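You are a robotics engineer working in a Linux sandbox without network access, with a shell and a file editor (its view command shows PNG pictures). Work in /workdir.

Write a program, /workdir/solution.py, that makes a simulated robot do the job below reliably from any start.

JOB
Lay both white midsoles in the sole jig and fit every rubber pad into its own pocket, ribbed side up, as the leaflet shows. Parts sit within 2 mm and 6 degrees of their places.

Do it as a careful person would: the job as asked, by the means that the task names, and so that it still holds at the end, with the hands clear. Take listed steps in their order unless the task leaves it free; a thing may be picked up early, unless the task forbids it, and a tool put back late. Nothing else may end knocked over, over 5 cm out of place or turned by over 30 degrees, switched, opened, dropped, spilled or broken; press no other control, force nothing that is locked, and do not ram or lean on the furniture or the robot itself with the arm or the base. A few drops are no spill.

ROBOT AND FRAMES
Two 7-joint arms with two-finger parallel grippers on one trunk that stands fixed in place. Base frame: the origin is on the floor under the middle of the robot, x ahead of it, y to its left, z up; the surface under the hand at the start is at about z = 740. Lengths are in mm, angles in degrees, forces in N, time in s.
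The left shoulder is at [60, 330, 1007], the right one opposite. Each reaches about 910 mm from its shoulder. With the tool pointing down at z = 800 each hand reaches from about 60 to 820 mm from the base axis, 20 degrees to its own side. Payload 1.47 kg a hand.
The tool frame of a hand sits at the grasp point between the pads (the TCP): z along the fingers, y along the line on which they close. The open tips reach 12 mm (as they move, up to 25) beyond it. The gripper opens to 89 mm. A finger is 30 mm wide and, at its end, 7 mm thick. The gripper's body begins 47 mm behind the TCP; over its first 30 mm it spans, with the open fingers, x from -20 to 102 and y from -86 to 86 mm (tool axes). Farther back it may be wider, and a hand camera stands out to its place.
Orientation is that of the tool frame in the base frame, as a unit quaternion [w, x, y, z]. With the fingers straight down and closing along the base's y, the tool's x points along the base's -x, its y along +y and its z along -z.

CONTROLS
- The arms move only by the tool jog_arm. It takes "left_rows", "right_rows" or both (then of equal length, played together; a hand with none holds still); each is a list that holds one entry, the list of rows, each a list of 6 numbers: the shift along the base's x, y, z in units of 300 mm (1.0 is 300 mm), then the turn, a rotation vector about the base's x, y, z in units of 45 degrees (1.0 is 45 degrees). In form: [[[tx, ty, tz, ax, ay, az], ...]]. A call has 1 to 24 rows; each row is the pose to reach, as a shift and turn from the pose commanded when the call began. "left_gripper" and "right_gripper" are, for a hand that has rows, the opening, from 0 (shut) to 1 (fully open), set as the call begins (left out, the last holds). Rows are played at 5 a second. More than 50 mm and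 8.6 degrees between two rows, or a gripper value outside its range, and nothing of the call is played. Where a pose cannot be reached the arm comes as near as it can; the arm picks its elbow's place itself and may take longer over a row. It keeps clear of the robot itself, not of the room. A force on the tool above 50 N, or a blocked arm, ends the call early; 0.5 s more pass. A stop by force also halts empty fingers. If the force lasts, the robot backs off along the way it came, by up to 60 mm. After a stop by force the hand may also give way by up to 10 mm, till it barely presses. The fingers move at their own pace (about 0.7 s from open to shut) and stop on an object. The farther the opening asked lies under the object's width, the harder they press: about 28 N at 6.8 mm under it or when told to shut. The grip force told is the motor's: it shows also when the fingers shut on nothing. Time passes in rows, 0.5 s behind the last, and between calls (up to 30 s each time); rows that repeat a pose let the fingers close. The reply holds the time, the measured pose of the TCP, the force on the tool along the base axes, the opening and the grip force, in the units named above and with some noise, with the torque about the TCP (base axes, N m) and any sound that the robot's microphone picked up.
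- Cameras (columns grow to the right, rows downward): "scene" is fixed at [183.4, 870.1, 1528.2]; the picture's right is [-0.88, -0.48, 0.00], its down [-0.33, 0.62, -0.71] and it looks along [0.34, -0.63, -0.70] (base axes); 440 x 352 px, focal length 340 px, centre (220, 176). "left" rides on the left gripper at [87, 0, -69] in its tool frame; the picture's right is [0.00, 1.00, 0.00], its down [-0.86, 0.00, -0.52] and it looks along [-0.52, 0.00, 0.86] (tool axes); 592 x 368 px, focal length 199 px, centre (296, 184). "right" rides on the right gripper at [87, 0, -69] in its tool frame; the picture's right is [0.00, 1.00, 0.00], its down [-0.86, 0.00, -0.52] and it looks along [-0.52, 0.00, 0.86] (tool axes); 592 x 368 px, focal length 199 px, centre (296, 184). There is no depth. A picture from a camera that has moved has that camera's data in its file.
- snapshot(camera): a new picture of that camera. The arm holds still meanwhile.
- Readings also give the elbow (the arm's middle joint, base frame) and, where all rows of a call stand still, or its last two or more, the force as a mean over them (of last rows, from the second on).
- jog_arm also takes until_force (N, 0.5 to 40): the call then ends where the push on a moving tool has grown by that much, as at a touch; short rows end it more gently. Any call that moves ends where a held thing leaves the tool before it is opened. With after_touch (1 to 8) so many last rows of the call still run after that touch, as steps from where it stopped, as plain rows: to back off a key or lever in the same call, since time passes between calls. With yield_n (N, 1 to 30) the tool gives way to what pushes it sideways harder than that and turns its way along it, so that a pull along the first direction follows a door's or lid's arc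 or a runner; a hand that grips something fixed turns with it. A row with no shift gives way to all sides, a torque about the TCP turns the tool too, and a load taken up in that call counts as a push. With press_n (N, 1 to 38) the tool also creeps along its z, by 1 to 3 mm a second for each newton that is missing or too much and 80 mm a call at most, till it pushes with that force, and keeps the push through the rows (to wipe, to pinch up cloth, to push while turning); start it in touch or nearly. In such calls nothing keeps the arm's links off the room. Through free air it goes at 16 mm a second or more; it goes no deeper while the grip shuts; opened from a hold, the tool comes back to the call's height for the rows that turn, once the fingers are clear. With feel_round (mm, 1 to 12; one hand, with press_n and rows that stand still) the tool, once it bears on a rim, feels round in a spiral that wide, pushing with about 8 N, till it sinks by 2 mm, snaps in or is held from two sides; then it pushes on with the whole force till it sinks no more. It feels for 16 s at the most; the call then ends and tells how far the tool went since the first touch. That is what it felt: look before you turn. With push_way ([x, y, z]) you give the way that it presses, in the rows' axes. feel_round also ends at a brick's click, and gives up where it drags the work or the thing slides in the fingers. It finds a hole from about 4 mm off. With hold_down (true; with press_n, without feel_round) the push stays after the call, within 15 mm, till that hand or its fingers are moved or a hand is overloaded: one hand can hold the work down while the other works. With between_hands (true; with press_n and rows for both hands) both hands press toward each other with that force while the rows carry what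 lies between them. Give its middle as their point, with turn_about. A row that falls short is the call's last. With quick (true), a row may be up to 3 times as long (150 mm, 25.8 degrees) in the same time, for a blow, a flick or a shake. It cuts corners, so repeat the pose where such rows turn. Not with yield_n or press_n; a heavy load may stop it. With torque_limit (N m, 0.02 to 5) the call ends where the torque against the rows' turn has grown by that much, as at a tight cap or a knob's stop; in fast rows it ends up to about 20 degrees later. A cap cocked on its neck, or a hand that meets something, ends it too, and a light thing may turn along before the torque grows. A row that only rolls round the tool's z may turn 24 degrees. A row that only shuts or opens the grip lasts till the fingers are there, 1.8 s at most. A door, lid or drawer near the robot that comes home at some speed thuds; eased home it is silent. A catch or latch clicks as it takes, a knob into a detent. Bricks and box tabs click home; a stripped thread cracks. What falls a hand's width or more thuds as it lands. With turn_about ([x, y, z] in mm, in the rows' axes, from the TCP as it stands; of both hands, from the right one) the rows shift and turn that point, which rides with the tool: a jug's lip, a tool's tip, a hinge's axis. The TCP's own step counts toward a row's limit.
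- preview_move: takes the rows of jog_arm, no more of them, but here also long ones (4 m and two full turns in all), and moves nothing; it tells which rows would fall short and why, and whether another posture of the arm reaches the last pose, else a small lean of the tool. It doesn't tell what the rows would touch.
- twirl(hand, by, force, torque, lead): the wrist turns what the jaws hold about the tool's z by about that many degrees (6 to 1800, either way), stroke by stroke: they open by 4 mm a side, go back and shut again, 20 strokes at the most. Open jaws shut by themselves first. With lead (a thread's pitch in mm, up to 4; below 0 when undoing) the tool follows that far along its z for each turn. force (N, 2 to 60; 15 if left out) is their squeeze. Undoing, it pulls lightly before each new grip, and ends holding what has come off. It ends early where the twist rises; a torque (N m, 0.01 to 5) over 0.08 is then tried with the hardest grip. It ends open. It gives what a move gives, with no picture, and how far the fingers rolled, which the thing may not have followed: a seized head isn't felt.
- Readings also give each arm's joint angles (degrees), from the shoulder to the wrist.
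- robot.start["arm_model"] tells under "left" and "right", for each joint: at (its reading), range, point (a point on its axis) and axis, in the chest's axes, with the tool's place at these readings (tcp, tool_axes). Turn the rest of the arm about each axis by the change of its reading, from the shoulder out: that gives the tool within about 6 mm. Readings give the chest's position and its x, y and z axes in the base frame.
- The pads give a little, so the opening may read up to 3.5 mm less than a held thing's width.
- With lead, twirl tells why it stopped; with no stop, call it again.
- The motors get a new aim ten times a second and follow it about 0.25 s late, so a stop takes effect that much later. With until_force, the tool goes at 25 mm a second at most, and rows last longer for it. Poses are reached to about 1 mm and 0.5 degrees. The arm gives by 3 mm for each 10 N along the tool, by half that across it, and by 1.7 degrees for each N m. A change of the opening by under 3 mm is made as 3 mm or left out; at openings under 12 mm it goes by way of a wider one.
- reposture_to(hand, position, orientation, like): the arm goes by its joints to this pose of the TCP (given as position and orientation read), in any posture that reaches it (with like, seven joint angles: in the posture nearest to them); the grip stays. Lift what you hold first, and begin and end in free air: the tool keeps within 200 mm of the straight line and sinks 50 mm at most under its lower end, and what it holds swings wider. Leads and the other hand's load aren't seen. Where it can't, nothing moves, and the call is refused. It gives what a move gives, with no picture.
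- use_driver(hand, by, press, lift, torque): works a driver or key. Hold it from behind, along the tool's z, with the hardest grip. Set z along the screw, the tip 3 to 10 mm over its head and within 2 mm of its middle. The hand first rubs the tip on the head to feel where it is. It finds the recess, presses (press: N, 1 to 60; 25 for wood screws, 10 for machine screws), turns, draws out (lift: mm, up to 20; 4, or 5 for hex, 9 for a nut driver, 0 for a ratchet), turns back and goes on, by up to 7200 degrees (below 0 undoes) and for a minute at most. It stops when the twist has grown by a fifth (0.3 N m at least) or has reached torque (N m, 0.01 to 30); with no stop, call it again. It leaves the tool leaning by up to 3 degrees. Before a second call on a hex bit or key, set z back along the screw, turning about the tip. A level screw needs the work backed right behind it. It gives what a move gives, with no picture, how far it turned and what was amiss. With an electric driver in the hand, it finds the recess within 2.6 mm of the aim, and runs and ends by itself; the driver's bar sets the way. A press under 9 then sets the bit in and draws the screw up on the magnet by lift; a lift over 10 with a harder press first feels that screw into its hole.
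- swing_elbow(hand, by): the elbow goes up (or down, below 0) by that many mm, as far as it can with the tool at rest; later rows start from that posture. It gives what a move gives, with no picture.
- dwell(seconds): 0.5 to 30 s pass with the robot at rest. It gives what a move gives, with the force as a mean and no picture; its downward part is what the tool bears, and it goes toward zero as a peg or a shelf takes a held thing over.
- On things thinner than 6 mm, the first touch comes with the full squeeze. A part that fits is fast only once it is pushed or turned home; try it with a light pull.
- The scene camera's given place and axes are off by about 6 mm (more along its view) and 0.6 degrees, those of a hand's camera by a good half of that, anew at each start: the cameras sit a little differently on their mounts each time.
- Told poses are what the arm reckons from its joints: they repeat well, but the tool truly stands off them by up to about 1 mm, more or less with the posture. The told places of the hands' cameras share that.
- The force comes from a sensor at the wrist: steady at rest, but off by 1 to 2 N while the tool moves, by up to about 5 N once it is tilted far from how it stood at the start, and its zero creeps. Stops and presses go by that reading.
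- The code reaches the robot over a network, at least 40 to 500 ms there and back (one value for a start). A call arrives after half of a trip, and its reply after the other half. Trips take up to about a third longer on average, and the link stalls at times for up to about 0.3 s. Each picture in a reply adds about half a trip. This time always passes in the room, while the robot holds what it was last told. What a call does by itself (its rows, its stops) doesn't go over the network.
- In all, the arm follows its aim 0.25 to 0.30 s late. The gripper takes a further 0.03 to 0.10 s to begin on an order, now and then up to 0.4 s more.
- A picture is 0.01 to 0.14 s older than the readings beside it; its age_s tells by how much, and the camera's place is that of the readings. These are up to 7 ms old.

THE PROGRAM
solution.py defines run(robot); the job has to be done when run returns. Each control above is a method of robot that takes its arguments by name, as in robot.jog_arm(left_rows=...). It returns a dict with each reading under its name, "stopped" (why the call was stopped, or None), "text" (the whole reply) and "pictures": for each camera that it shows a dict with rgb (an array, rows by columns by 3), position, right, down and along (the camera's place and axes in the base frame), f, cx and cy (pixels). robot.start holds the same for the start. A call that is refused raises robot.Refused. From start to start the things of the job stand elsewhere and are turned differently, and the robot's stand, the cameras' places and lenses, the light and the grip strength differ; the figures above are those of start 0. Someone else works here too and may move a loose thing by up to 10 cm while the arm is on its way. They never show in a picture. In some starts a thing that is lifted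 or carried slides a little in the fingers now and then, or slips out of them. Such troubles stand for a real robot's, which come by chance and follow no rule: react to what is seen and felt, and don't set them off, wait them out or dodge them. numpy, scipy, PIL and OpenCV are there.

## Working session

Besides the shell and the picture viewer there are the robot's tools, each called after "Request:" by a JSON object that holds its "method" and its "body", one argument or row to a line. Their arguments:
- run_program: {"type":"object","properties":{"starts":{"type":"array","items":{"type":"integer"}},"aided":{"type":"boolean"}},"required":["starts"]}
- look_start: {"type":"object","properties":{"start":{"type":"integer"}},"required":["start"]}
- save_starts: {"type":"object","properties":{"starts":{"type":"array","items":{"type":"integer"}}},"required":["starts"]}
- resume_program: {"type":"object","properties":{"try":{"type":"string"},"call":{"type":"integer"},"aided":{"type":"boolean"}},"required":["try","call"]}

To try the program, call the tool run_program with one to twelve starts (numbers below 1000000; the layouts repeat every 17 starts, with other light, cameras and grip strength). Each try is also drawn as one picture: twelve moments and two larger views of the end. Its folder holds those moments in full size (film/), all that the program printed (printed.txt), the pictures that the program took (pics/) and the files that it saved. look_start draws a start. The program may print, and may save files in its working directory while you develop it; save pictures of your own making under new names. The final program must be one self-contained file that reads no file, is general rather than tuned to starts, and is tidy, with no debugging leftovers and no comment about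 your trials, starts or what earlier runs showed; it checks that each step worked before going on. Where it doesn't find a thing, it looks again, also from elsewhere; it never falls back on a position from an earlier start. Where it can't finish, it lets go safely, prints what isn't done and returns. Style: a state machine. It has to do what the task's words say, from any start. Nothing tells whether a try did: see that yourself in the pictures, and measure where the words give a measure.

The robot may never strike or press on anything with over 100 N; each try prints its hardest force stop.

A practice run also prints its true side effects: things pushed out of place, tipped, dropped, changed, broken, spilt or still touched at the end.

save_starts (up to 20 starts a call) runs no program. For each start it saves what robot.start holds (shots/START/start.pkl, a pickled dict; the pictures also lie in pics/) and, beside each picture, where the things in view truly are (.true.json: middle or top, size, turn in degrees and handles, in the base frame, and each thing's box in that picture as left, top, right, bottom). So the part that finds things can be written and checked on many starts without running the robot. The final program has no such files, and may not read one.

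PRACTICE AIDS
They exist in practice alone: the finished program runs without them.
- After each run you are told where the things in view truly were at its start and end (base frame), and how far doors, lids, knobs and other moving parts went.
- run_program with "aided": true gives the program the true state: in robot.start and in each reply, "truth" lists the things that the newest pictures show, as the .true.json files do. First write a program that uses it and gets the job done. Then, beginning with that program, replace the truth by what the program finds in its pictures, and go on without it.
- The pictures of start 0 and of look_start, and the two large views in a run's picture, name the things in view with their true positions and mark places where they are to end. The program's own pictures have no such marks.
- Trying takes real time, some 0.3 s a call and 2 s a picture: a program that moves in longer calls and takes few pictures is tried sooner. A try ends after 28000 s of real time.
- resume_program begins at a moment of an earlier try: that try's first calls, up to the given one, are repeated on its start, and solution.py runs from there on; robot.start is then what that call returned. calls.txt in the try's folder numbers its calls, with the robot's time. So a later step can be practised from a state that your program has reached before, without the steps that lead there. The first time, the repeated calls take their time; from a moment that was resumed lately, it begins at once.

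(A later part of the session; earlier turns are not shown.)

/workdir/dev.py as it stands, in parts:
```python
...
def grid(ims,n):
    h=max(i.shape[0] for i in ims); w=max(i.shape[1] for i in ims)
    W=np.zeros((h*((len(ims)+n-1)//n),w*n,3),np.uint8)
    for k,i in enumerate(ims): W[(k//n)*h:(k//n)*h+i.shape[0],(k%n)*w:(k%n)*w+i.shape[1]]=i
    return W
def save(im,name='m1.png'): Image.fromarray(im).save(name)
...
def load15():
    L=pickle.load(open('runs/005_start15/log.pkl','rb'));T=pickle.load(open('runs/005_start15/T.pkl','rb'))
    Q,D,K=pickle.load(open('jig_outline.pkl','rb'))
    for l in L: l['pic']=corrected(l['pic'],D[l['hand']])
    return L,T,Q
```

View /workdir/start0/pics/000_scene.png

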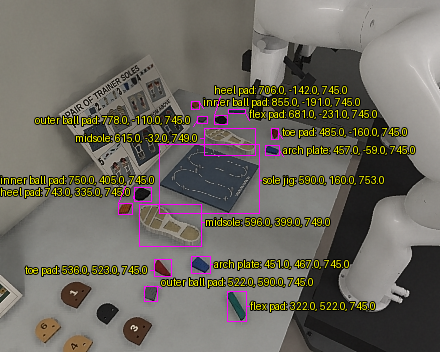

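```bash
cd /workdir && cat > t0.py <<'E'
from dev import *
L,T,Q=load15()
print([(i,l['tag'],l['hand'][0],np.round(l['pose'][0]).tolist()) for i,l in enumerate(L)])
ims=[L[i]['pic']['rgb'] for i in (0,3,14,20,30,50)]
save(grid(ims,2))
P=pickle.load(open('pad_avg.pkl','rb')); print(type(P), P.keys() if hasattr(P,'keys') else len(P))
for k,v in P.items(): print(k, np.shape(v))
E
python t0.py; cat avg.py
```

```text
[(0, 'sole jig', 'l', [589.0, 67.0, 901.0]), (1, 'sole jig', 'l', [578.0, 74.0, 849.0]), (2, 'sole jig', 'l', [590.0, 90.0, 880.0]), (3, 'sole jig', 'l', [640.0, 90.0, 830.0]), (4, 'sole jig', 'l', [565.0, 80.0, 880.0]), (5, 'sole jig', 'l', [523.0, 46.0, 850.0]), (6, 'sole jig', 'l', [590.0, 30.0, 880.0]), (7, 'sole jig', 'l', [540.0, 30.0, 830.0]), (8, 'midsole', 'l', [557.0, 198.0, 830.0]), (9, 'midsole', 'l', [607.0, 192.0, 800.0]), (10, 'midsole', 'l', [507.0, 194.0, 800.0]), (11, 'midsole', 'l', [507.0, 303.0, 800.0]), (12, 'midsole', 'l', [607.0, 302.0, 800.0]), (13, 'midsole', 'l', [557.0, 299.0, 830.0]), (14, 'midsole', 'l', [592.0, 268.0, 851.0]), (15, 'heel pad', 'l', [701.0, 399.0, 790.0]), (16, 'heel pad', 'l', [613.0, 415.0, 790.0]), (17, 'heel pad', 'l', [582.0, 330.0, 790.0]), (18, 'heel pad', 'l', [660.0, 285.0, 790.0]), (19, 'heel pad', 'l', [648.0, 374.0, 790.0]), (20, 'arch plate', 'l', [396.0, 386.0, 790.0]), (21, 'arch plate', 'l', [307.0, 402.0, 791.0]), (22, 'arch plate', 'l', [276.0, 317.0, 790.0]), (23, 'arch plate', 'l', [354.0, 272.0, 790.0]), (24, 'arch plate', 'l', [342.0, 360.0, 790.0]), (25, 'outer ball pad', 'l', [719.0, 501.0, 790.0]), (26, 'outer ball pad', 'l', [630.0, 517.0, 790.0]), (27, 'outer ball pad', 'l', [599.0, 432.0, 790.0]), (28, 'outer ball pad', 'l', [677.0, 387.0, 791.0]), (29, 'outer ball pad', 'l', [665.0, 476.0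, 790.0]), (30, 'toe pad', 'l', [567.0, 402.0, 790.0]), (31, 'toe pad', 'l', [479.0, 418.0, 791.0]), (32, 'toe pad', 'l', [448.0, 334.0, 789.0]), (33, 'toe pad', 'l', [526.0, 288.0, 790.0]), (34, 'toe pad', 'l', [514.0, 378.0, 790.0]), (35, 'inner ball pad', 'l', [684.0, 452.0, 790.0]), (36, 'inner ball pad', 'l', [655.0, 368.0, 790.0]), (37, 'inner ball pad', 'l', [720.0, 412.0, 790.0]), (38, 'flex pad', 'l', [594.0, 483.0, 790.0]), (39, 'flex pad', 'l', [505.0, 499.0, 790.0]), (40, 'flex pad', 'l', [474.0, 414.0, 790.0]), (41, 'flex pad', 'l', [552.0, 369.0, 791.0]), (42, 'flex pad', 'l', [540.0, 458.0, 790.0]), (43, 'sole jig', 'r', [589.0, 53.0, 900.0]), (44, 'sole jig', 'r', [578.0, 46.0, 850.0]), (45, 'sole jig', 'r', [590.0, 30.0, 879.0]), (46, 'sole jig', 'r', [639.0, 30.0, 830.0]), (47, 'sole jig', 'r', [566.0, 40.0, 880.0]), (48, 'sole jig', 'r', [523.0, 73.0, 850.0]), (49, 'sole jig', 'r', [590.0, 90.0, 880.0]), (50, 'sole jig', 'r', [540.0, 90.0, 830.0]), (51, 'midsole', 'r', [597.0, -86.0, 830.0]), (52, 'midsole', 'r', [648.0, -81.0, 800.0]), (53, 'midsole', 'r', [548.0, -80.0, 800.0]), (54, 'midsole', 'r', [547.0, -191.0, 799.0]), (55, 'midsole', 'r', [648.0, -191.0, 800.0]), (56, 'midsole', 'r', [599.0, -186.0, 830.0]), (57, 'midsole', 'r', [633.0, -156.0, 850.0]), (58, 'inner ball pad', 'r', [652.0, -284.0, 790.0]), (59, 'inner ball pad', 'r', [564.0, -301.0, 789.0]), (60, 'inner ball pad', 'r', [534.0, -217.0, 791.0]), (61, 'inner ball pad', 'r', [610.0, -171.0, 790.0]), (62, 'inner ball pad', 'r', [600.0, -260.0, 791.0]), (63, 'flex pad', 'r', [702.0, -360.0, 790.0]), (64, 'flex pad', 'r', [614.0, -375.0, 790.0]), (65, 'flex pad', 'r', [583.0, -291.0, 790.0]), (66, 'flex pad', 'r', [661.0, -246.0, 790.0]), (67, 'flex pad', 'r', [649.0, -334.0, 790.0]),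 (68, 'arch plate', 'r', [557.0, -274.0, 789.0]), (69, 'arch plate', 'r', [468.0, -288.0, 790.0]), (70, 'arch plate', 'r', [437.0, -204.0, 790.0]), (71, 'arch plate', 'r', [515.0, -159.0, 790.0]), (72, 'arch plate', 'r', [503.0, -248.0, 790.0]), (73, 'outer ball pad', 'r', [512.0, -371.0, 790.0]), (74, 'outer ball pad', 'r', [425.0, -387.0, 790.0]), (75, 'outer ball pad', 'r', [393.0, -303.0, 791.0]), (76, 'outer ball pad', 'r', [471.0, -257.0, 789.0]), (77, 'outer ball pad', 'r', [459.0, -346.0, 790.0]), (78, 'toe pad', 'r', [411.0, -60.0, 790.0]), (79, 'toe pad', 'r', [323.0, -76.0, 790.0]), (80, 'toe pad', 'r', [292.0, 9.0, 790.0]), (81, 'toe pad', 'r', [370.0, 54.0, 790.0]), (82, 'toe pad', 'r', [358.0, -35.0, 790.0])]
<class 'dict'> dict_keys(['heel', 'arch', 'outer', 'inner', 'flex', 'toe'])
heel (432, 608, 3)
arch (432, 608, 3)
outer (432, 608, 3)
inner (432, 608, 3)
flex (432, 608, 3)
toe (432, 608, 3)
from dev import *
L,T,Q=load15()
def align(ims):
    ref=None; out=[]
    for rep in range(2):
        out=[]
        for im,m in ims:
            g=cv2.GaussianBlur(im.astype(np.float32).mean(2),(0,0),2); g=g-cv2.GaussianBlur(g,(0,0),8)
            if ref is None: ref=g
            W=np.eye(2,3,dtype=np.float32)
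            try: _,W=cv2.findTransformECC(ref,g,W,cv2.MOTION_EUCLIDEAN,(3,100,1e-6),m,1)
            except Exception as e: print('fail')
            if rep: print(np.round(W[:,2],1),np.round(np.degrees(W[1,0]),2))
            out.append(cv2.warpAffine(im,W,im.shape[1::-1],flags=cv2.INTER_LINEAR|cv2.WARP_INVERSE_MAP).astype(np.float32))
        med=np.median(out,0); g=cv2.GaussianBlur(med.mean(2),(0,0),2); ref=g-cv2.GaussianBlur(g,(0,0),8)
    return med
ims=[]
for h in ('left','right'):
    ts=[t for t in T if t['name']=='midsole' and (t['centre'][1]>60)==(h=='left')][0]
    for l in [l for l in L if l['tag']=='midsole' and l['hand']==h]:
        im=ortho(l['pic'],ts['centre'],ts['yaw'],758,100,230,.2)
        if h=='right': im=im[:,::-1].copy()
        ims.append((im,(im.sum(2)>0).astype(np.uint8)))
med=align(ims); np.save('sole_avg.npy',med)
im=np.clip(med*1.2,0,255).astype(np.uint8).copy()
q=Q-[-54.24,1.62]
for x,y in q[::2]: cv2.circle(im,(int(round((x+50)/.2-.5)),int(round((115-y)/.2-.5))),1,(255,0,0),-1)
j=[t for t in T if t['name']=='sole jig'][0]
ls=[l for l in L if l['tag']=='sole jig']
o=[im]
for z in (752,759,766):
    o.append(np.clip(1.5*np.median([ortho(l['pic'],[590,60+55],-90,z,110,230,.2) for l in ls]+[ortho(l['pic'],[590,60-55],-90,z,110,230,.2)[:,::-1] for l in ls],0),0,255).astype(np.uint8))
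np.save('pins.npy',np.array(o[1:]))
save(np.hstack(o))
```

View /workdir/m1.png

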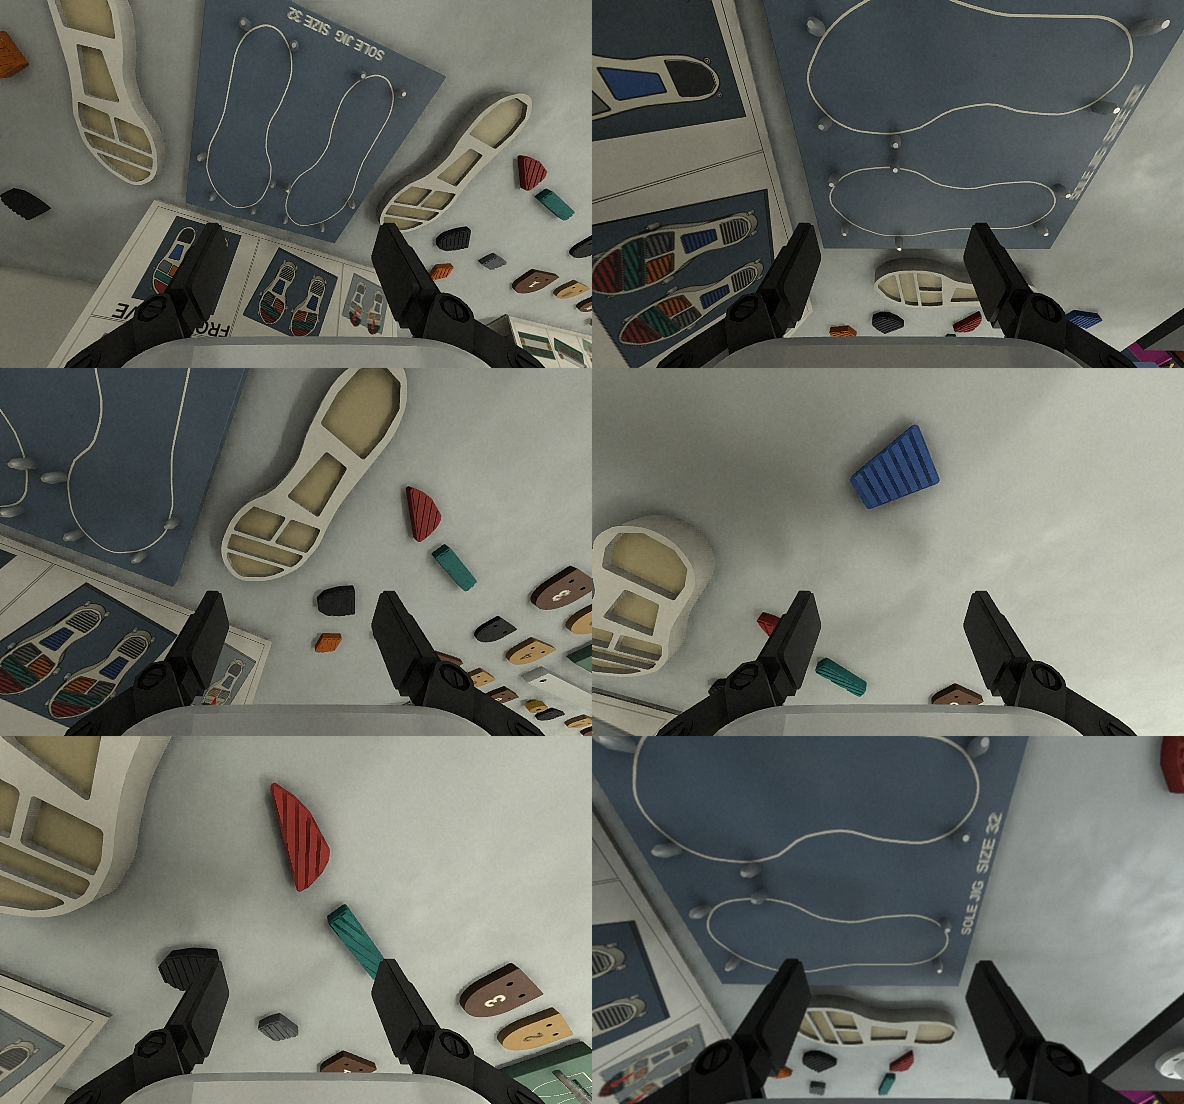

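```bash
cd /workdir && cat > t1.py <<'E'
from dev import *
P=pickle.load(open('pad_avg.pkl','rb'))
ims=[]
for k,v in P.items():
    v=v.astype(float); ims.append(np.clip(v*(2.5 if k=='heel' else 1.7),0,255).astype(np.uint8))
save(grid(ims,3),'m2.png')
E
python t1.py; cat polys.py
```

```text
from dev import *
from scipy.ndimage import map_coordinates, gaussian_filter
from scipy.optimize import least_squares
L,T,Q=load15()
med=np.load('sole_avg.npy'); g=gaussian_filter(med[...,2],1)
def tomm(p): p=np.array(p,float); return np.c_[(p[:,0]+.5)*.2-50,115-(p[:,1]+.5)*.2]
def samp(g,P): return map_coordinates(g,[(115-P[...,1])/.2-.5,(P[...,0]+50)/.2-.5],order=3,mode='nearest')
def edge(g,p,n,rng,sign):
    s=np.arange(-rng,rng+.001,.02); v=samp(g,p[:,None]+s[None,:,None]*n[:,None]); d=sign*np.gradient(v,axis=1)
    return s[d.argmax(1)]
q=Q-[-54.24,1.62]; t=np.roll(q,-1,0)-np.roll(q,1,0); n=np.c_[-t[:,1],t[:,0]]; n/=np.linalg.norm(n,axis=1)[:,None]
sh=np.array([-.9,-1.1,0])
for k in range(3):
    R=np.array([[1,-sh[2]],[sh[2],1]]); p=q@R.T+sh[:2]
    e=edge(g,p,n,1,-1); A=np.c_[n,n[:,1]*q[:,0]-n[:,0]*q[:,1],np.ones(len(q)),(q*n).sum(1)]
    x=least_squares(lambda x:A@x-e,np.zeros(5),loss='soft_l1',f_scale=.1).x; sh=sh+x[:3]; print(sh,x[3:],np.std(A@x-e))
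init=dict(toe=[(101,247),(130,184),(160,149),(255,82),(288,81),(322,98),(370,145),(390,173)],
 flex=[(70,366),(72,302),(82,274),(402,194),(417,276)],
 outer=[(90,525),(71,445),(70,388),(228,347),(230,490)],
 inner=[(251,484),(249,342),(418,300),(415,378),(393,447)],
 arch=[(168,788),(137,565),(300,564),(272,788)],
 heel=[(200,1076),(151,1028),(132,941),(136,844),(346,843),(351,941),(334,1028),(286,1076)])
out={}
for name,P in init.items():
    V=tomm(P)
    for it in range(3):
        lines=[]
        for a,b in zip(V,np.roll(V,-1,0)):
            l=np.linalg.norm(b-a); t=(b-a)/l; n=np.array([-t[1],t[0]]); s=np.linspace(min(2,l*.25),l-min(2,l*.25),20); p=a+s[:,None]*t
            e=edge(g,p,np.tile(n,(20,1)),.7,1); c=np.polyfit(s,e,1); a2=a+n*c[1]; t2=t+n*c[0]; n2=np.array([-t2[1],t2[0]]); lines.append((n2,n2@a2))
        V=np.array([np.linalg.solve([lines[i-1][0],lines[i][0]],[lines[i-1][1],lines[i][1]]) for i in range(len(V))])
    V=(V-sh[:2])@R; out[name]=V
    print(name,np.round(V,2).tolist(), np.round(np.ptp(V,axis=0),1), np.round((V.max(0)+V.min(0))/2,1))
pickle.dump((q,out),open('pockets.pkl','wb'))
# averaged pads
def align(ims):
    ref=None
    for rep in range(2):
        out=[]
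        for im in ims:
            g=cv2.GaussianBlur(im.astype(np.float32).min(2),(0,0),4); g=g-cv2.GaussianBlur(g,(0,0),30)
            if ref is None: ref=g
            W=np.eye(2,3,dtype=np.float32)
            try: _,W=cv2.findTransformECC(ref,g,W,cv2.MOTION_EUCLIDEAN,(3,100,1e-6),None,1)
            except cv2.error: print('skip',name); continue
            out.append(cv2.warpAffine(im,W,im.shape[1::-1],flags=cv2.INTER_LINEAR|cv2.WARP_INVERSE_MAP,borderMode=cv2.BORDER_REPLICATE).astype(np.float32)/np.median(im)*150)
        med=np.median(out,0).astype(np.float32); g=cv2.GaussianBlur(med.min(2),(0,0),4); ref=g-cv2.GaussianBlur(g,(0,0),30)
    return med
flip={('outer ball pad','right'),('inner ball pad','left'),('flex pad','left'),('toe pad','right')}
ims=[];pads={}
for name in ['heel pad','arch plate','outer ball pad','inner ball pad','flex pad','toe pad']:
    o=[]
    for h in ('left','right'):
        ts=[t for t in T if t['name']==name and (t['centre'][1]>60)==(h=='left')][0]
        for l in [l for l in L if l['tag']==name and l['hand']==h][:4]:
            im=ortho(l['pic'],ts['centre'],ts['yaw'],749.5,76,54,.125)
            o.append(im[:,::-1].copy() if (name,h) in flip else im)
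    m=align(o); pads[name.split()[0]]=m; im=np.clip(m*1.3,0,255).astype(np.uint8)
    V=out[name.split()[0]]; V=V-(V.max(0)+V.min(0))/2
    cv2.polylines(im,[np.round(np.c_[(V[:,0]+38)/.125-.5,(27-V[:,1])/.125-.5]*16).astype(np.int32)],True,(255,0,255),1,cv2.LINE_AA,4)
    ims.append(im)
pickle.dump(pads,open('pad_avg.pkl','wb'))
save(grid(ims,3))
```

View /workdir/m2.png

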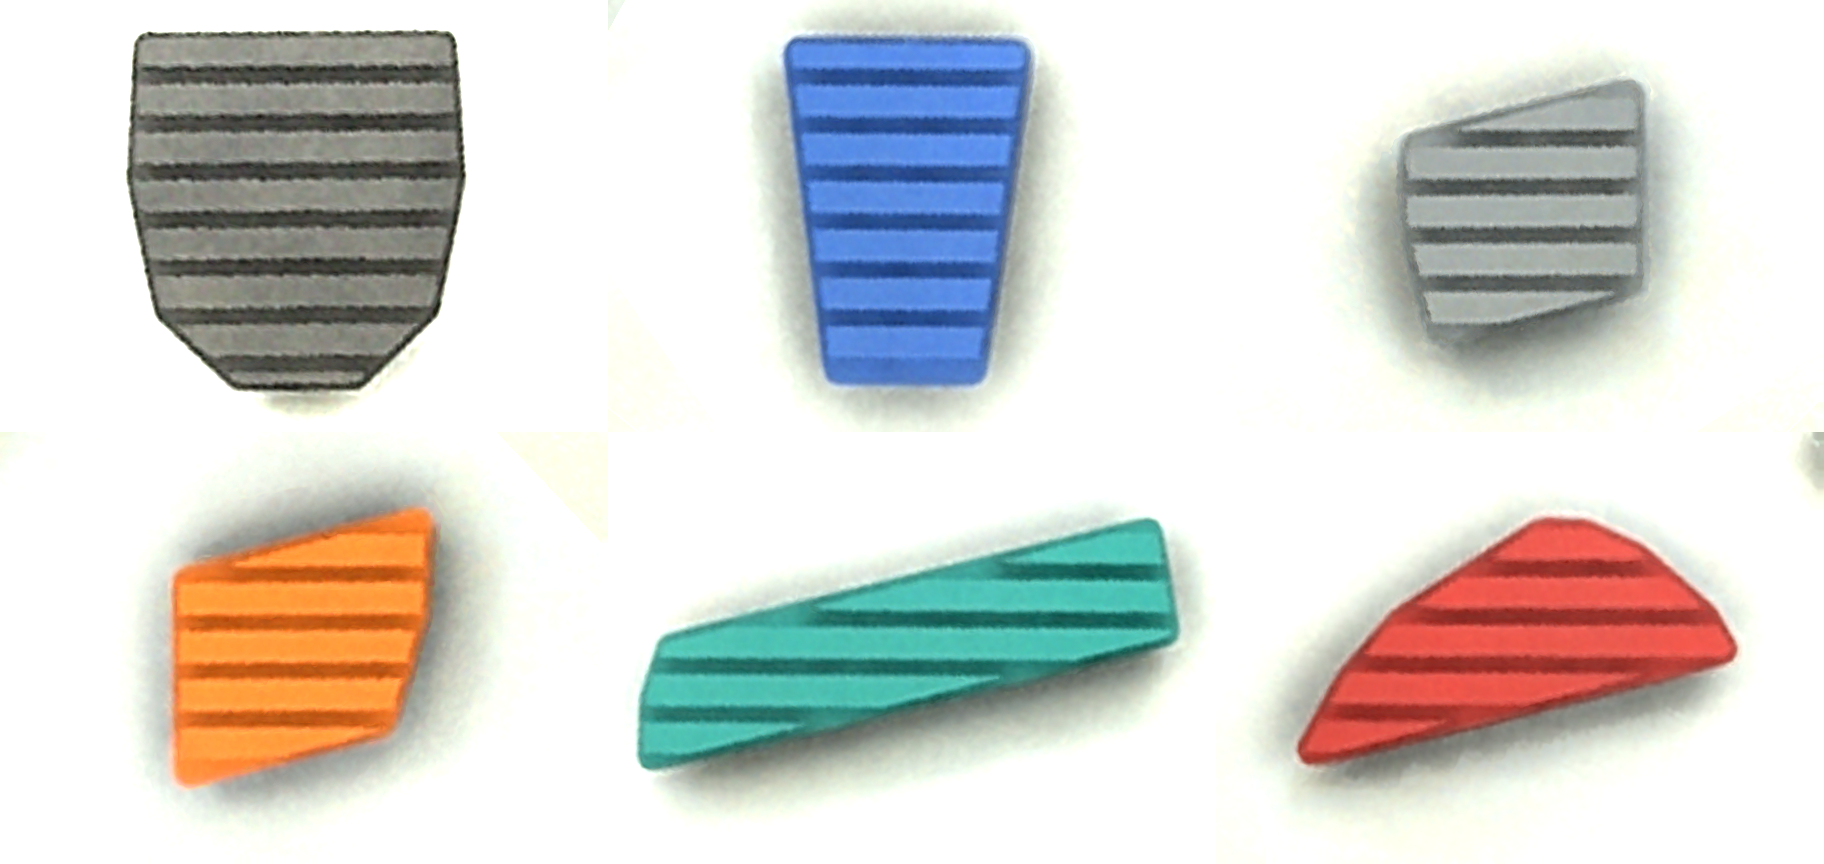

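```bash
cd /workdir && cat > lib1.py <<'E'
import numpy as np, pickle, time
from scipy.spatial.transform import Rotation as Rot
def qrot(q): return Rot.from_quat([q[1], q[2], q[3], q[0]])
DOWN = Rot.from_quat([0, 1, 0, 0])
def tool(yaw=0, pitch=0):
    return Rot.from_euler('z', yaw, degrees=True) * Rot.from_euler('y', -pitch, degrees=True) * DOWN
def rot2(a):
    a=np.radians(a); return np.array([[np.cos(a),-np.sin(a)],[np.sin(a),np.cos(a)]])
def tip(w): return float(np.interp(w,[0,12.9,26.9,39.9,52.8,70.7,88.9],[24.4,25.1,24.9,24.3,22.5,18.4,12.2]))
LOG=[]
class Arm:
    def __init__(s, robot, h):
        s.r=robot; s.h=h; s.last=robot.start; s.sync()
        m=s.R.as_matrix(); s.yaw=np.degrees(np.arctan2(-m[0,1],m[1,1]))
        if h=='left' and s.last['left_joint angles'][6]>-100: s.yaw%=360
    @property
    def at(s): return np.array(s.last[s.h+'_position'],float)
    @property
    def width(s): return s.last[s.h+'_gripper_width']
    @property
    def F(s): return np.array(s.last[s.h+'_wrist_force'])
    def sync(s): s.p=s.at; s.R=qrot(s.last[s.h+'_orientation'])
    def play(s, poses, grip=None, **kw):
        rows=[list(map(float,np.r_[(p-s.p)/300,(R*s.R.inv()).as_rotvec(degrees=True)/45])) for p,R in poses]
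        a={s.h+'_rows':[rows]}
        if grip is not None: a[s.h+'_gripper']=float(np.clip(grip/88.9,0,1))
        s.last=s.r.jog_arm(**a,**kw); s.p,s.R=poses[-1]
        if s.last['stopped'] or 'press_n' in kw or 'yield_n' in kw: s.sync()
        return s.last
    def move(s,p=None,yaw=None,grip=None,step=45,settle=1,**kw):
        p=s.p if p is None else np.array(p,float); yaw=s.yaw if yaw is None else yaw
        n=int(max(1,np.ceil(np.linalg.norm(p-s.p)/step),np.ceil(abs(yaw-s.yaw)/8)))
        P=[(s.p+(p-s.p)*k/n,tool(s.yaw+(yaw-s.yaw)*k/n)) for k in range(1,n+1)]; P+=P[-1:]*settle
        s.yaw=yaw
        for i in range(0,len(P),20):
            if s.play(P[i:i+20],grip,**kw)['stopped']: break
        return s.last
    def z(s,z,**kw): return s.move([s.p[0],s.p[1],z],**kw)
    def grip(s,w): return s.move(grip=w,settle=2)
    def snap(s,tag=''):
        r=s.r.snapshot(camera=s.h); LOG.append(dict(tag=tag,hand=s.h,pic=r['pictures'][s.h],pose=(s.last[s.h+'_position'],s.last[s.h+'_orientation']),truth=r.get('truth'),width=s.width))
        return r
    def say(s,t):
        print(t,np.round(s.at,1),'w',s.width,'gf',s.last[s.h+'_gripper_force'],'F',s.F,'T',s.last[s.h+'_wrist_torque'],'t',s.last['t'],s.last['stopped'] or '', [l for l in s.last['text'].split('\n') if 'sound' in l.lower() or 'felt' in l or 'heard' in l])
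def truth(r,name):
    t=r.get('truth') or []
    t=t['things'] if isinstance(t,dict) else t
    return [(x['centre'],x['yaw'],x['tilt']) for x in t if x['name']==name]
def dump(): pickle.dump(LOG,open('log.pkl','wb'))
E
cat lib1.py > solution.py; cat >> solution.py <<'E'
def run(robot):
    L=Arm(robot,'left'); R=Arm(robot,'right')
    R.move([400,-450,1000])
    c=np.array([557,248.]); yaw=-95
    g=c+rot2(yaw)@[-5.5,-17]
    L.move([*g,850],yaw+90+180,grip=70); L.snap('over'); 
    L.z(765); L.z(752,step=2,settle=0,until_force=2); L.say('touch')
    zt=L.at[2]-tip(L.width); print('table',zt)
    L.z(zt+6+tip(49)); L.grip(0); L.say('grip'); print(truth(L.snap('grip'),'midsole'))
    L.z(830); L.say('lift'); print(truth(L.snap('lift'),'midsole'))
    c=np.array([591.6,114.2]); g=c+rot2(-90)@[-5.5,-17]
    z0=zt+6+tip(49)+12
    for off in ([0,0],[1.5,0],[0,1.5],[3,0],[0,-3],[0,0]):
        L.move([*(g+off),z0+25],180); L.say('hover %s'%off); print(truth(L.snap('hover'),'midsole'))
        L.z(z0-4,step=2,settle=0,until_force=6); L.say('down'); print(L.at[2]-z0, truth(L.snap('down'),'midsole'))
        if off!=[0,0]: L.z(z0+25)
    L.grip(62); L.z(850); print(truth(L.snap('placed'),'midsole'))
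    dump()
E
```

```text
(no output)
```

Request:
{"method": "run_program", "body": {
  "starts": [15],
  "aided": true
}}

```text
start 15: the program ran to its end; ended at 55 s after 42 calls; force stops 0; side effects: none; picture: runs/007_start15/film.png
truly, at the start (base frame, mm): sole jig middle [590.0, 60.0, 753.0], turned -90.0 degrees; midsole middle [557.0, 248.0, 749.0], turned -95.0 degrees; heel pad middle [648.0, 354.0, 745.0], turned 38.0 degrees; arch plate middle [342.0, 341.0, 745.0], turned 69.0 degrees; inner ball pad middle [599.0, -240.0, 745.0], turned -62.0 degrees; outer ball pad middle [665.0, 456.0, 745.0], turned 64.0 degrees; flex pad middle [649.0, -315.0, 745.0], turned 14.0 degrees; toe pad middle [514.0, 357.0, 745.0], turned 40.0 degrees; midsole middle [598.0, -136.0, 749.0], turned -82.0 degrees; heel pad middle [805.0, -278.0, 745.0], turned -45.0 degrees; arch plate middle [503.0, -228.0, 745.0], turned -75.0 degrees; inner ball pad middle [720.0, 392.0, 745.0], turned -152.0 degrees; outer ball pad middle [459.0, -326.0, 745.0], turned 24.0 degrees; flex pad middle [540.0, 438.0, 745.0], turned 91.0 degrees; toe pad middle [358.0, -15.0, 745.0], turned -8.0 degrees; leaflet middle [840.0, 104.0, 873.0], turned -94.0 degrees
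truly, at the end (base frame, mm): sole jig middle [590.0, 60.0, 753.0], turned -90.0 degrees; midsole middle [592.0, 113.0, 761.0], turned -90.0 degrees; heel pad middle [648.0, 354.0, 745.0], turned 38.0 degrees; arch plate middle [342.0, 341.0, 745.0], turned 69.0 degrees; inner ball pad middle [599.0, -240.0, 745.0], turned -62.0 degrees; outer ball pad middle [665.0, 456.0, 745.0], turned 64.0 degrees; flex pad middle [649.0, -315.0, 745.0], turned 14.0 degrees; toe pad middle [514.0, 357.0, 745.0], turned 40.0 degrees; midsole middle [598.0, -136.0, 749.0], turned -82.0 degrees; heel pad middle [805.0, -278.0, 745.0], turned -45.0 degrees; arch plate middle [503.0, -228.0, 745.0], turned -75.0 degrees; inner ball pad middle [720.0, 392.0, 745.0], turned -152.0 degrees; outer ball pad middle [459.0, -326.0, 745.0], turned 24.0 degrees; flex pad middle [540.0, 438.0, 745.0], turned 91.0 degrees; toe pad middle [358.0, -15.0, 745.0], turned -8.0 degrees; leaflet middle [840.0, 104.0, 873.0], turned -94.0 degrees
-136.0, 749.0], -82.0, 0)]
down [575.8 119.6 781.2] w 54.2 gf 27.5 F [ 0.3 -0.2  0.1] T [0.03, 0.03, -0.01] t 27.2 stopped in row 15 (left hand): the force on the tool changed by as much as was asked; the commanded pose now lies on the row's line, as far along as the tool got []
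0.3071976094582851 [([593.0, 114.0, 761.0], -90.0, 0), ([598.0, -136.0, 749.0], -82.0, 0)]
hover [0, 1.5] [574.1 122.1 805.5] w 54.2 gf 27.9 F [ 0.1 -0.1 -0.5] T [0.02, 0.03, 0.0] t 29.6  []
[([591.0, 116.0, 786.0], -90.0, 1), ([598.0, -136.0, 749.0], -82.0, 0)]
down [574.5 120.9 781.4] w 54.2 gf 27.8 F [ 0.6 -0.7  0.6] T [0.03, -0.04, -0.06] t 33.7 stopped in row 15 (left hand): the force on the tool changed by as much as was asked; the commanded pose now lies on the row's line, as far along as the tool got []
0.5071976094582169 [([592.0, 115.0, 761.0], -90.0, 0), ([598.0, -136.0, 749.0], -82.0, 0)]
hover [3, 0] [577.7 120.7 805.1] w 54.2 gf 27.8 F [ 0.1 -0.1 -0.3] T [0.02, 0.02, 0.0] t 36.2  []
[([595.0, 115.0, 785.0], -89.0, 1), ([598.0, -136.0, 749.0], -82.0, 0)]
down [576.4 120.  786.8] w 54.2 gf 27.0 F [-0.4 -0.5  1.1] T [0.02, 0.02, -0.06] t 39.5 stopped in row 12 (left hand): the force on the tool changed by as much as was asked; the commanded pose now lies on the row's line, as far along as the tool got []
5.907197609458194 [([594.0, 114.0, 767.0], -90.0, 3), ([598.0, -136.0, 749.0], -82.0, 0)]
hover [0, -3] [575.8 117.5 805.6] w 54.2 gf 27.6 F [ 0.2  0.1 -0.4] T [-0.01, 0.04, 0.0] t 41.9  []
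[([593.0, 111.0, 786.0], -90.0, 3), ([598.0, -136.0, 749.0], -82.0, 0)]
down [575.8 118.4 786.7] w 54.2 gf 28.0 F [-0.6  2.4  1.9] T [0.03, 0.0, 0.0] t 45.3 stopped in row 12 (left hand): the force on the tool changed by as much as was asked; the commanded pose now lies on the row's line, as far along as the tool got []
5.807197609458285 [([593.0, 113.0, 767.0], -89.0, 3), ([598.0, -136.0, 749.0], -82.0, 0)]
hover [0, 0] [574.9 118.3 806. ] w 54.2 gf 27.8 F [ 0.1 -0.2 -0.3] T [0.03, 0.02, -0.01] t 47.7  []
[([592.0, 112.0, 786.0], -90.0, 3), ([598.0, -136.0, 749.0], -82.0, 0)]
down [574.8 118.8 780.9] w 54.2 gf 27.4 F [0.7 0.8 0.6] T [0.05, -0.01, 0.02] t 51.9 stopped in row 15 (left hand): the force on the tool changed by as much as was asked; the commanded pose now lies on the row's line, as far along as the tool got []
0.007197609458216903 [([592.0, 113.0, 761.0], -90.0, 0), ([598.0, -136.0, 749.0], -82.0, 0)]
[([592.0, 113.0, 761.0], -90.0, 0), ([598.0, -136.0, 749.0], -82.0, 0)]
```

```bash
cd /workdir && cat runs/007_start15/printed.txt | cut -c1-260 | head -20; python - <<'E'
from dev import *
L=pickle.load(open('runs/007_start15/log.pkl','rb'))
save(grid([L[i]['pic']['rgb'] for i in (0,1,2,3,4,len(L)-1)],2))
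E
```

```text
touch [540.1 255.1 758.4] w 70.1 gf 0.0 F [-0.1 -0.2  0.5] T [0.02, 0.0, 0.0] t 11.2 stopped in row 6 (left hand): the force on the tool changed by as much as was asked; the commanded pose now lies on the row's line, as far along as the tool got []
table 739.8625698324022
grip [539.9 255.4 769.1] w 54.2 gf 28.3 F [ 0.2  0.  -0.1] T [0.0, 0.01, -0.01] t 13.8  []
[([557.0, 248.0, 749.0], -95.0, 0), ([598.0, -136.0, 749.0], -82.0, 0)]
lift [540.6 255.1 830.1] w 54.2 gf 27.8 F [ 0.1 -0.1 -0.2] T [0.03, 0.03, 0.0] t 15.4  []
[([557.0, 248.0, 810.0], -95.0, 0), ([598.0, -136.0, 749.0], -82.0, 0)]
hover [0, 0] [575.2 119.2 806.1] w 54.2 gf 27.6 F [ 0.   0.2 -0.3] T [-0.01, 0.0, 0.0] t 17.5  []
[([592.0, 113.0, 786.0], -90.0, 0), ([598.0, -136.0, 749.0], -82.0, 0)]
down [575.6 119.5 781.2] w 54.2 gf 27.6 F [0.4 0.  0.7] T [0.06, 0.02, 0.01] t 21.6 stopped in row 15 (left hand): the force on the tool changed by as much as was asked; the commanded pose now lies on the row's line, as far along as the tool got []
0.3071976094582851 [([593.0, 113.0, 761.0], -90.0, 0), ([598.0, -136.0, 749.0], -82.0, 0)]
hover [1.5, 0] [576.  120.  805.7] w 54.2 gf 27.4 F [ 0.3  0.  -0.4] T [0.01, 0.05, -0.01] t 23.0  []
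[([592.0, 114.0, 786.0], -90.0, 1), ([598.0, -136.0, 749.0], -82.0, 0)]
down [575.8 119.6 781.2] w 54.2 gf 27.5 F [ 0.3 -0.2  0.1] T [0.03, 0.03, -0.01] t 27.2 stopped in row 15 (left hand): the force on the tool changed by as much as was asked; the commanded pose now lies on the row's line, as far along as the tool got []
0.3071976094582851 [([593.0, 114.0, 761.0], -90.0, 0), ([598.0, -136.0, 749.0], -82.0, 0)]
hover [0, 1.5] [574.1 122.1 805.5] w 54.2 gf 27.9 F [ 0.1 -0.1 -0.5] T [0.02, 0.03, 0.0] t 29.6  []
[([591.0, 116.0, 786.0], -90.0, 1), ([598.0, -136.0, 749.0], -82.0, 0)]
down [574.5 120.9 781.4] w 54.2 gf 27.8 F [ 0.6 -0.7  0.6] T [0.03, -0.04, -0.06] t 33.7 stopped in row 15 (left hand): the force on the tool changed by as much as was asked; the commanded pose now lies on the row's line, as far along as the tool got []
0.5071976094582169 [([592.0, 115.0, 761.0], -90.0, 0), ([598.0, -136.0, 749.0], -82.0, 0)]
hover [3, 0] [577.7 120.7 805.1] w 54.2 gf 27.8 F [ 0.1 -0.1 -0.3] T [0.02, 0.02, 0.0] t 36.2  []
[([595.0, 115.0, 785.0], -89.0, 1), ([598.0, -136.0, 749.0], -82.0, 0)]
```

View /workdir/m1.png

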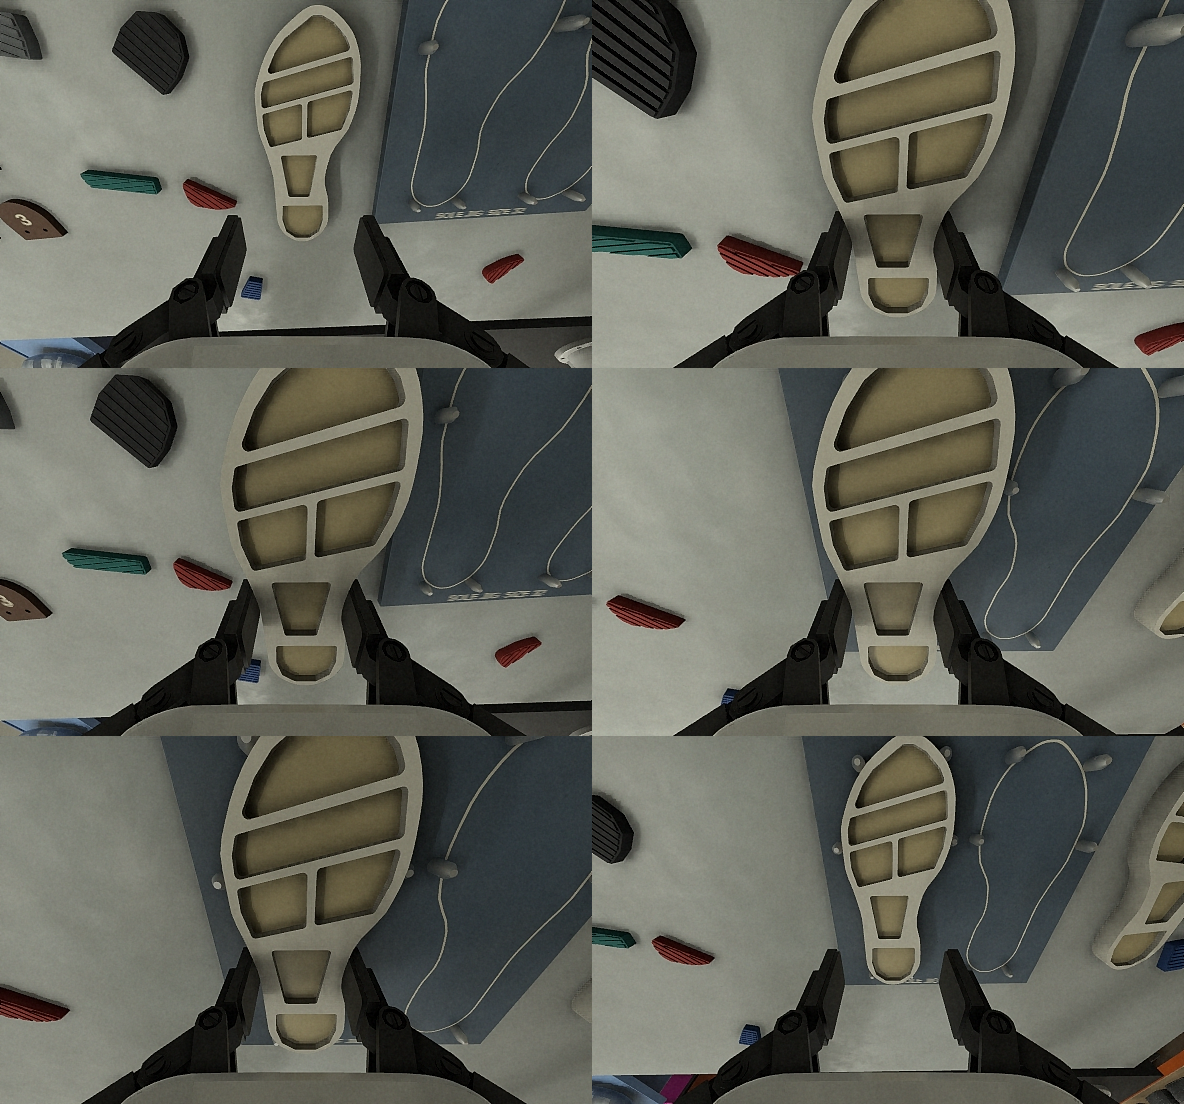

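```bash
cd /workdir && cat lib1.py > solution.py; cat >> solution.py <<'E'
def run(robot):
    L=Arm(robot,'left'); L.yaw=180
    q,P=pickle.load(open('/workdir/pockets.pkl','rb')) if 0 else (None,None)
    S=np.array([592.3,113.3])
    c=np.array([342,341.]); yaw=69
    L.move([*c,850],yaw+180,grip=60); L.z(770); L.z(755,step=2,settle=0,until_force=2); L.say('touch')
    zt=L.at[2]-tip(L.width); print('table',zt)
    L.z(zt+5.5+tip(44)); L.grip(0); L.say('grip'); print(truth(L.snap('grip'),'arch plate')); zg=L.at[2]-zt
    L.z(830); L.say('lift')
    g=S+rot2(-90)@[-5.72,-18.95]; z0=765+zg
    L.move([*g,z0+25],90); print(truth(L.snap('hover'),'arch plate'))
    for off in [(x,0) for x in (0,-2,-1.5,-1,-.5,.5,1,1.5,2)]+[(0,y) for y in (-2,-1.5,-1,-.5,.5,1,1.5,2)]:
        L.move([*(g+off),z0+8]); a=L.at
        L.z(z0-3,step=1.5,settle=0,until_force=5); print(off,np.round(a[:2]-g,1),np.round(L.at-[*g,z0],1),L.F,L.last['left_wrist_torque'],L.width)
        L.z(z0+8)
    print(truth(L.snap('x'),'arch plate'),truth(L.snap('x'),'midsole'))
    L.move([*(g+[2,1.5]),z0+7]); L.move(settle=2,press_n=8,feel_round=4); L.say('feel'); print(L.last['text']); print(np.round(L.at-[*g,z0],1))
    r=L.snap('x');print(truth(r,'arch plate'),truth(r,'midsole'))
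    L.grip(54); L.z(830); r=L.snap('x');print(truth(r,'arch plate'),truth(r,'midsole'))
    dump()
E
```

```text
(no output)
```

Request:
{"method": "resume_program", "body": {
  "try": "007_start15",
  "call": 42,
  "aided": true
}}

```text
start 15: the program ran to its end; ended at 170 s after 69 calls; force stops 0; side effects: none; picture: runs/008_start15/film.png
truly, at the start (base frame, mm): sole jig middle [590.0, 60.0, 753.0], turned -90.0 degrees; midsole middle [557.0, 248.0, 749.0], turned -95.0 degrees; heel pad middle [648.0, 354.0, 745.0], turned 38.0 degrees; arch plate middle [342.0, 341.0, 745.0], turned 69.0 degrees; inner ball pad middle [599.0, -240.0, 745.0], turned -62.0 degrees; outer ball pad middle [665.0, 456.0, 745.0], turned 64.0 degrees; flex pad middle [649.0, -315.0, 745.0], turned 14.0 degrees; toe pad middle [514.0, 357.0, 745.0], turned 40.0 degrees; midsole middle [598.0, -136.0, 749.0], turned -82.0 degrees; heel pad middle [805.0, -278.0, 745.0], turned -45.0 degrees; arch plate middle [503.0, -228.0, 745.0], turned -75.0 degrees; inner ball pad middle [720.0, 392.0, 745.0], turned -152.0 degrees; outer ball pad middle [459.0, -326.0, 745.0], turned 24.0 degrees; flex pad middle [540.0, 438.0, 745.0], turned 91.0 degrees; toe pad middle [358.0, -15.0, 745.0], turned -8.0 degrees; leaflet middle [840.0, 104.0, 873.0], turned -94.0 degrees
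truly, at the end (base frame, mm): sole jig middle [590.0, 60.0, 753.0], turned -90.0 degrees; midsole middle [591.0, 115.0, 761.0], turned -90.0 degrees; heel pad middle [648.0, 354.0, 745.0], turned 38.0 degrees; arch plate middle [571.0, 120.0, 770.0], turned -88.0 degrees; inner ball pad middle [599.0, -240.0, 745.0], turned -62.0 degrees; outer ball pad middle [665.0, 456.0, 745.0], turned 64.0 degrees; flex pad middle [649.0, -315.0, 745.0], turned 14.0 degrees; toe pad middle [514.0, 357.0, 745.0], turned 40.0 degrees; midsole middle [598.0, -136.0, 749.0], turned -82.0 degrees; heel pad middle [805.0, -278.0, 745.0], turned -45.0 degrees; arch plate middle [503.0, -228.0, 745.0], turned -75.0 degrees; inner ball pad middle [720.0, 392.0, 745.0], turned -152.0 degrees; outer ball pad middle [459.0, -326.0, 745.0], turned 24.0 degrees; flex pad middle [540.0, 438.0, 745.0], turned 91.0 degrees; toe pad middle [358.0, -15.0, 745.0], turned -8.0 degrees; leaflet middle [840.0, 104.0, 873.0], turned -94.0 degrees
 0.7] [-0.01, 0.0, 0.01] 42.5
(-0.5, 0) [-1.5 -0.2] [-1.1 -0.3 -0.1] [0.4 0.  0.5] [-0.01, 0.02, 0.0] 42.5
(0.5, 0) [-0.   0.2] [ 0.5 -0.1 -0.1] [ 0.2 -0.1  0.6] [0.0, 0.04, 0.0] 42.5
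(1, 0) [0.4 1.2] [ 0.5  0.9 -0.1] [0.3 0.1 0.5] [-0.02, 0.04, 0.01] 42.5
(1.5, 0) [1.8 0.1] [ 1.9 -0.2  4.9] [0.2 0.1 0.4] [-0.02, 0.01, 0.0] 42.5
(2, 0) [1.7 0.1] [ 2.6 -0.2  4.9] [ 0.  -0.1  0.7] [0.02, -0.03, 0.0] 42.5
(0, -2) [-0.5 -2.2] [-0.2 -2.1  5.1] [ 0.3 -0.1  0.8] [-0.01, 0.02, 0.01] 42.5
(0, -1.5) [-1. -1.] [-0.1 -1.1  4.2] [0.  0.2 0. ] [0.01, 0.0, 0.0] 42.5
(0, -1) [-0.2 -1.3] [-0.4 -1.1  3.8] [0.2 0.1 0. ] [0.0, 0.03, 0.01] 42.5
(0, -0.5) [ 0.6 -0.7] [ 0.5 -0.5 -0.1] [0.1 0.1 0.4] [-0.02, 0.03, 0.0] 42.5
(0, 0.5) [-0.3  0.5] [-0.4  0.6 -0. ] [ 0.2 -0.1  0.7] [0.0, 0.0, 0.0] 42.5
(0, 1) [0.5 1.2] [0.7 0.7 0.1] [0.1 0.  0.6] [0.0, 0.02, -0.01] 42.5
(0, 1.5) [-0.5  1.8] [-0.4  1.5 -0. ] [ 0.1 -0.3  0.8] [-0.02, 0.02, -0.01] 42.5
(0, 2) [0.1 1.9] [-0.   1.8  3.4] [ 0.1 -0.1  0.1] [0.0, 0.02, 0.0] 42.5
[([574.0, 122.0, 779.0], -90.0, 0), ([503.0, -228.0, 745.0], -75.0, 0)] [([593.0, 115.0, 761.0], -91.0, 0), ([598.0, -136.0, 749.0], -82.0, 0)]
feel [570.8 119.4 793.8] w 42.5 gf 27.5 F [-0.6 -1.4 10. ] T [-0.03, 0.16, 0.01] t 166.8  []
t: 166.8
left_position: [570.8, 119.4, 793.8]
left_orientation: [0.001, 0.719, -0.695, 0.003]
left_wrist_force: [-0.6, -1.4, 10.0]
left_mean force: [-0.04, -0.84, 7.66]
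left_wrist_torque: [-0.03, 0.16, 0.01]
left_gripper_width: 42.5
left_gripper_force: 27.5
left_joint angles: [21.0, 28.6, 1.4, 108.7, -0.8, 42.4, -65.3]
left_elbow: [232.9, 262.1, 1238.9]
right_position: [399.8, -450.0, 1000.1]
right_orientation: [0.001, 0.001, 1.0, 0.0]
right_wrist_force: [0.4, 0.2, -0.3]
right_mean force: [0.48, 0.14, -0.38]
right_wrist_torque: [-0.02, 0.06, 0.01]
right_gripper_width: 88.7
right_gripper_force: 0.0
right_joint angles: [57.6, -51.8, -56.2, 130.2, -40.9, 86.1, -161.8]
right_elbow: [-16.9, -532.1, 1211.0]
left joints allow a turn about the tool's z of: [140.0, -280.0]
the left tool went since the first touch: [-4.4, -1.1, 0.0]
chest position: [-0.3, -0.1, 1006.8]
chest axes: [[1.0, 0.0, 0.0002], [0.0, 1.0, 0.0001], [-0.0002, -0.0001, 1.0]]
[-2.5  0.4 -0.1]
[([571.0, 120.0, 770.0], -88.0, 0), ([503.0, -228.0, 745.0], -75.0, 0)] [([591.0, 115.0, 761.0], -90.0, 0), ([598.0, -136.0, 749.0], -82.0, 0)]
[([571.0, 120.0, 770.0], -88.0, 0), ([503.0, -228.0, 745.0], -75.0, 0)] [([591.0, 115.0, 761.0], -90.0, 0), ([598.0, -136.0, 749.0], -82.0, 0)]
```

```bash
cd /workdir && cat runs/008_start15/printed.txt | cut -c1-200 | head -12; python - <<'E'
from dev import *
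L=pickle.load(open('runs/008_start15/log.pkl','rb'))
save(grid([cv2.resize(l['pic']['rgb'][60:368,146:446],None,fx=2,fy=2,interpolation=cv2.INTER_CUBIC) for l in L],3))
E
```

```text
touch [341.7 341.4 761.2] w 59.2 gf 0.6 F [0.2 0.  0.4] T [0.01, -0.02, 0.0] t 61.0 stopped in row 7 (left hand): the force on the tool changed by as much as was asked; the commanded pose now lies on 
table 740.1659217877095
grip [342.  341.3 769.1] w 42.5 gf 27.8 F [0.1 0.  0.2] T [0.0, 0.01, -0.01] t 63.8  []
[([342.0, 341.0, 745.0], 69.0, 0), ([503.0, -228.0, 745.0], -75.0, 0)]
lift [342.3 341.6 830.2] w 42.5 gf 27.4 F [ 0.1  0.  -0.1] T [0.01, 0.02, -0.01] t 65.4  []
[([574.0, 120.0, 795.0], -90.0, 0), ([503.0, -228.0, 745.0], -75.0, 0)]
(0, 0) [0.3 0.1] [ 1.2 -0.4 -0.1] [0.  0.2 0.6] [-0.02, -0.03, 0.0] 42.5
(-2, 0) [-2.8  0.1] [-2.6 -0.  -0.1] [ 0.3 -0.1  0.6] [0.01, 0.01, 0.01] 42.5
(-1.5, 0) [-1.2  0.1] [-0.9 -0.2  0.1] [-0.4  0.2  1.1] [-0.04, -0.03, 0.0] 42.5
(-1, 0) [-1.5  0.1] [-1.   0.1 -0. ] [0.  0.  0.7] [-0.01, 0.0, 0.01] 42.5
(-0.5, 0) [-1.5 -0.2] [-1.1 -0.3 -0.1] [0.4 0.  0.5] [-0.01, 0.02, 0.0] 42.5
(0.5, 0) [-0.   0.2] [ 0.5 -0.1 -0.1] [ 0.2 -0.1  0.6] [0.0, 0.04, 0.0] 42.5
```

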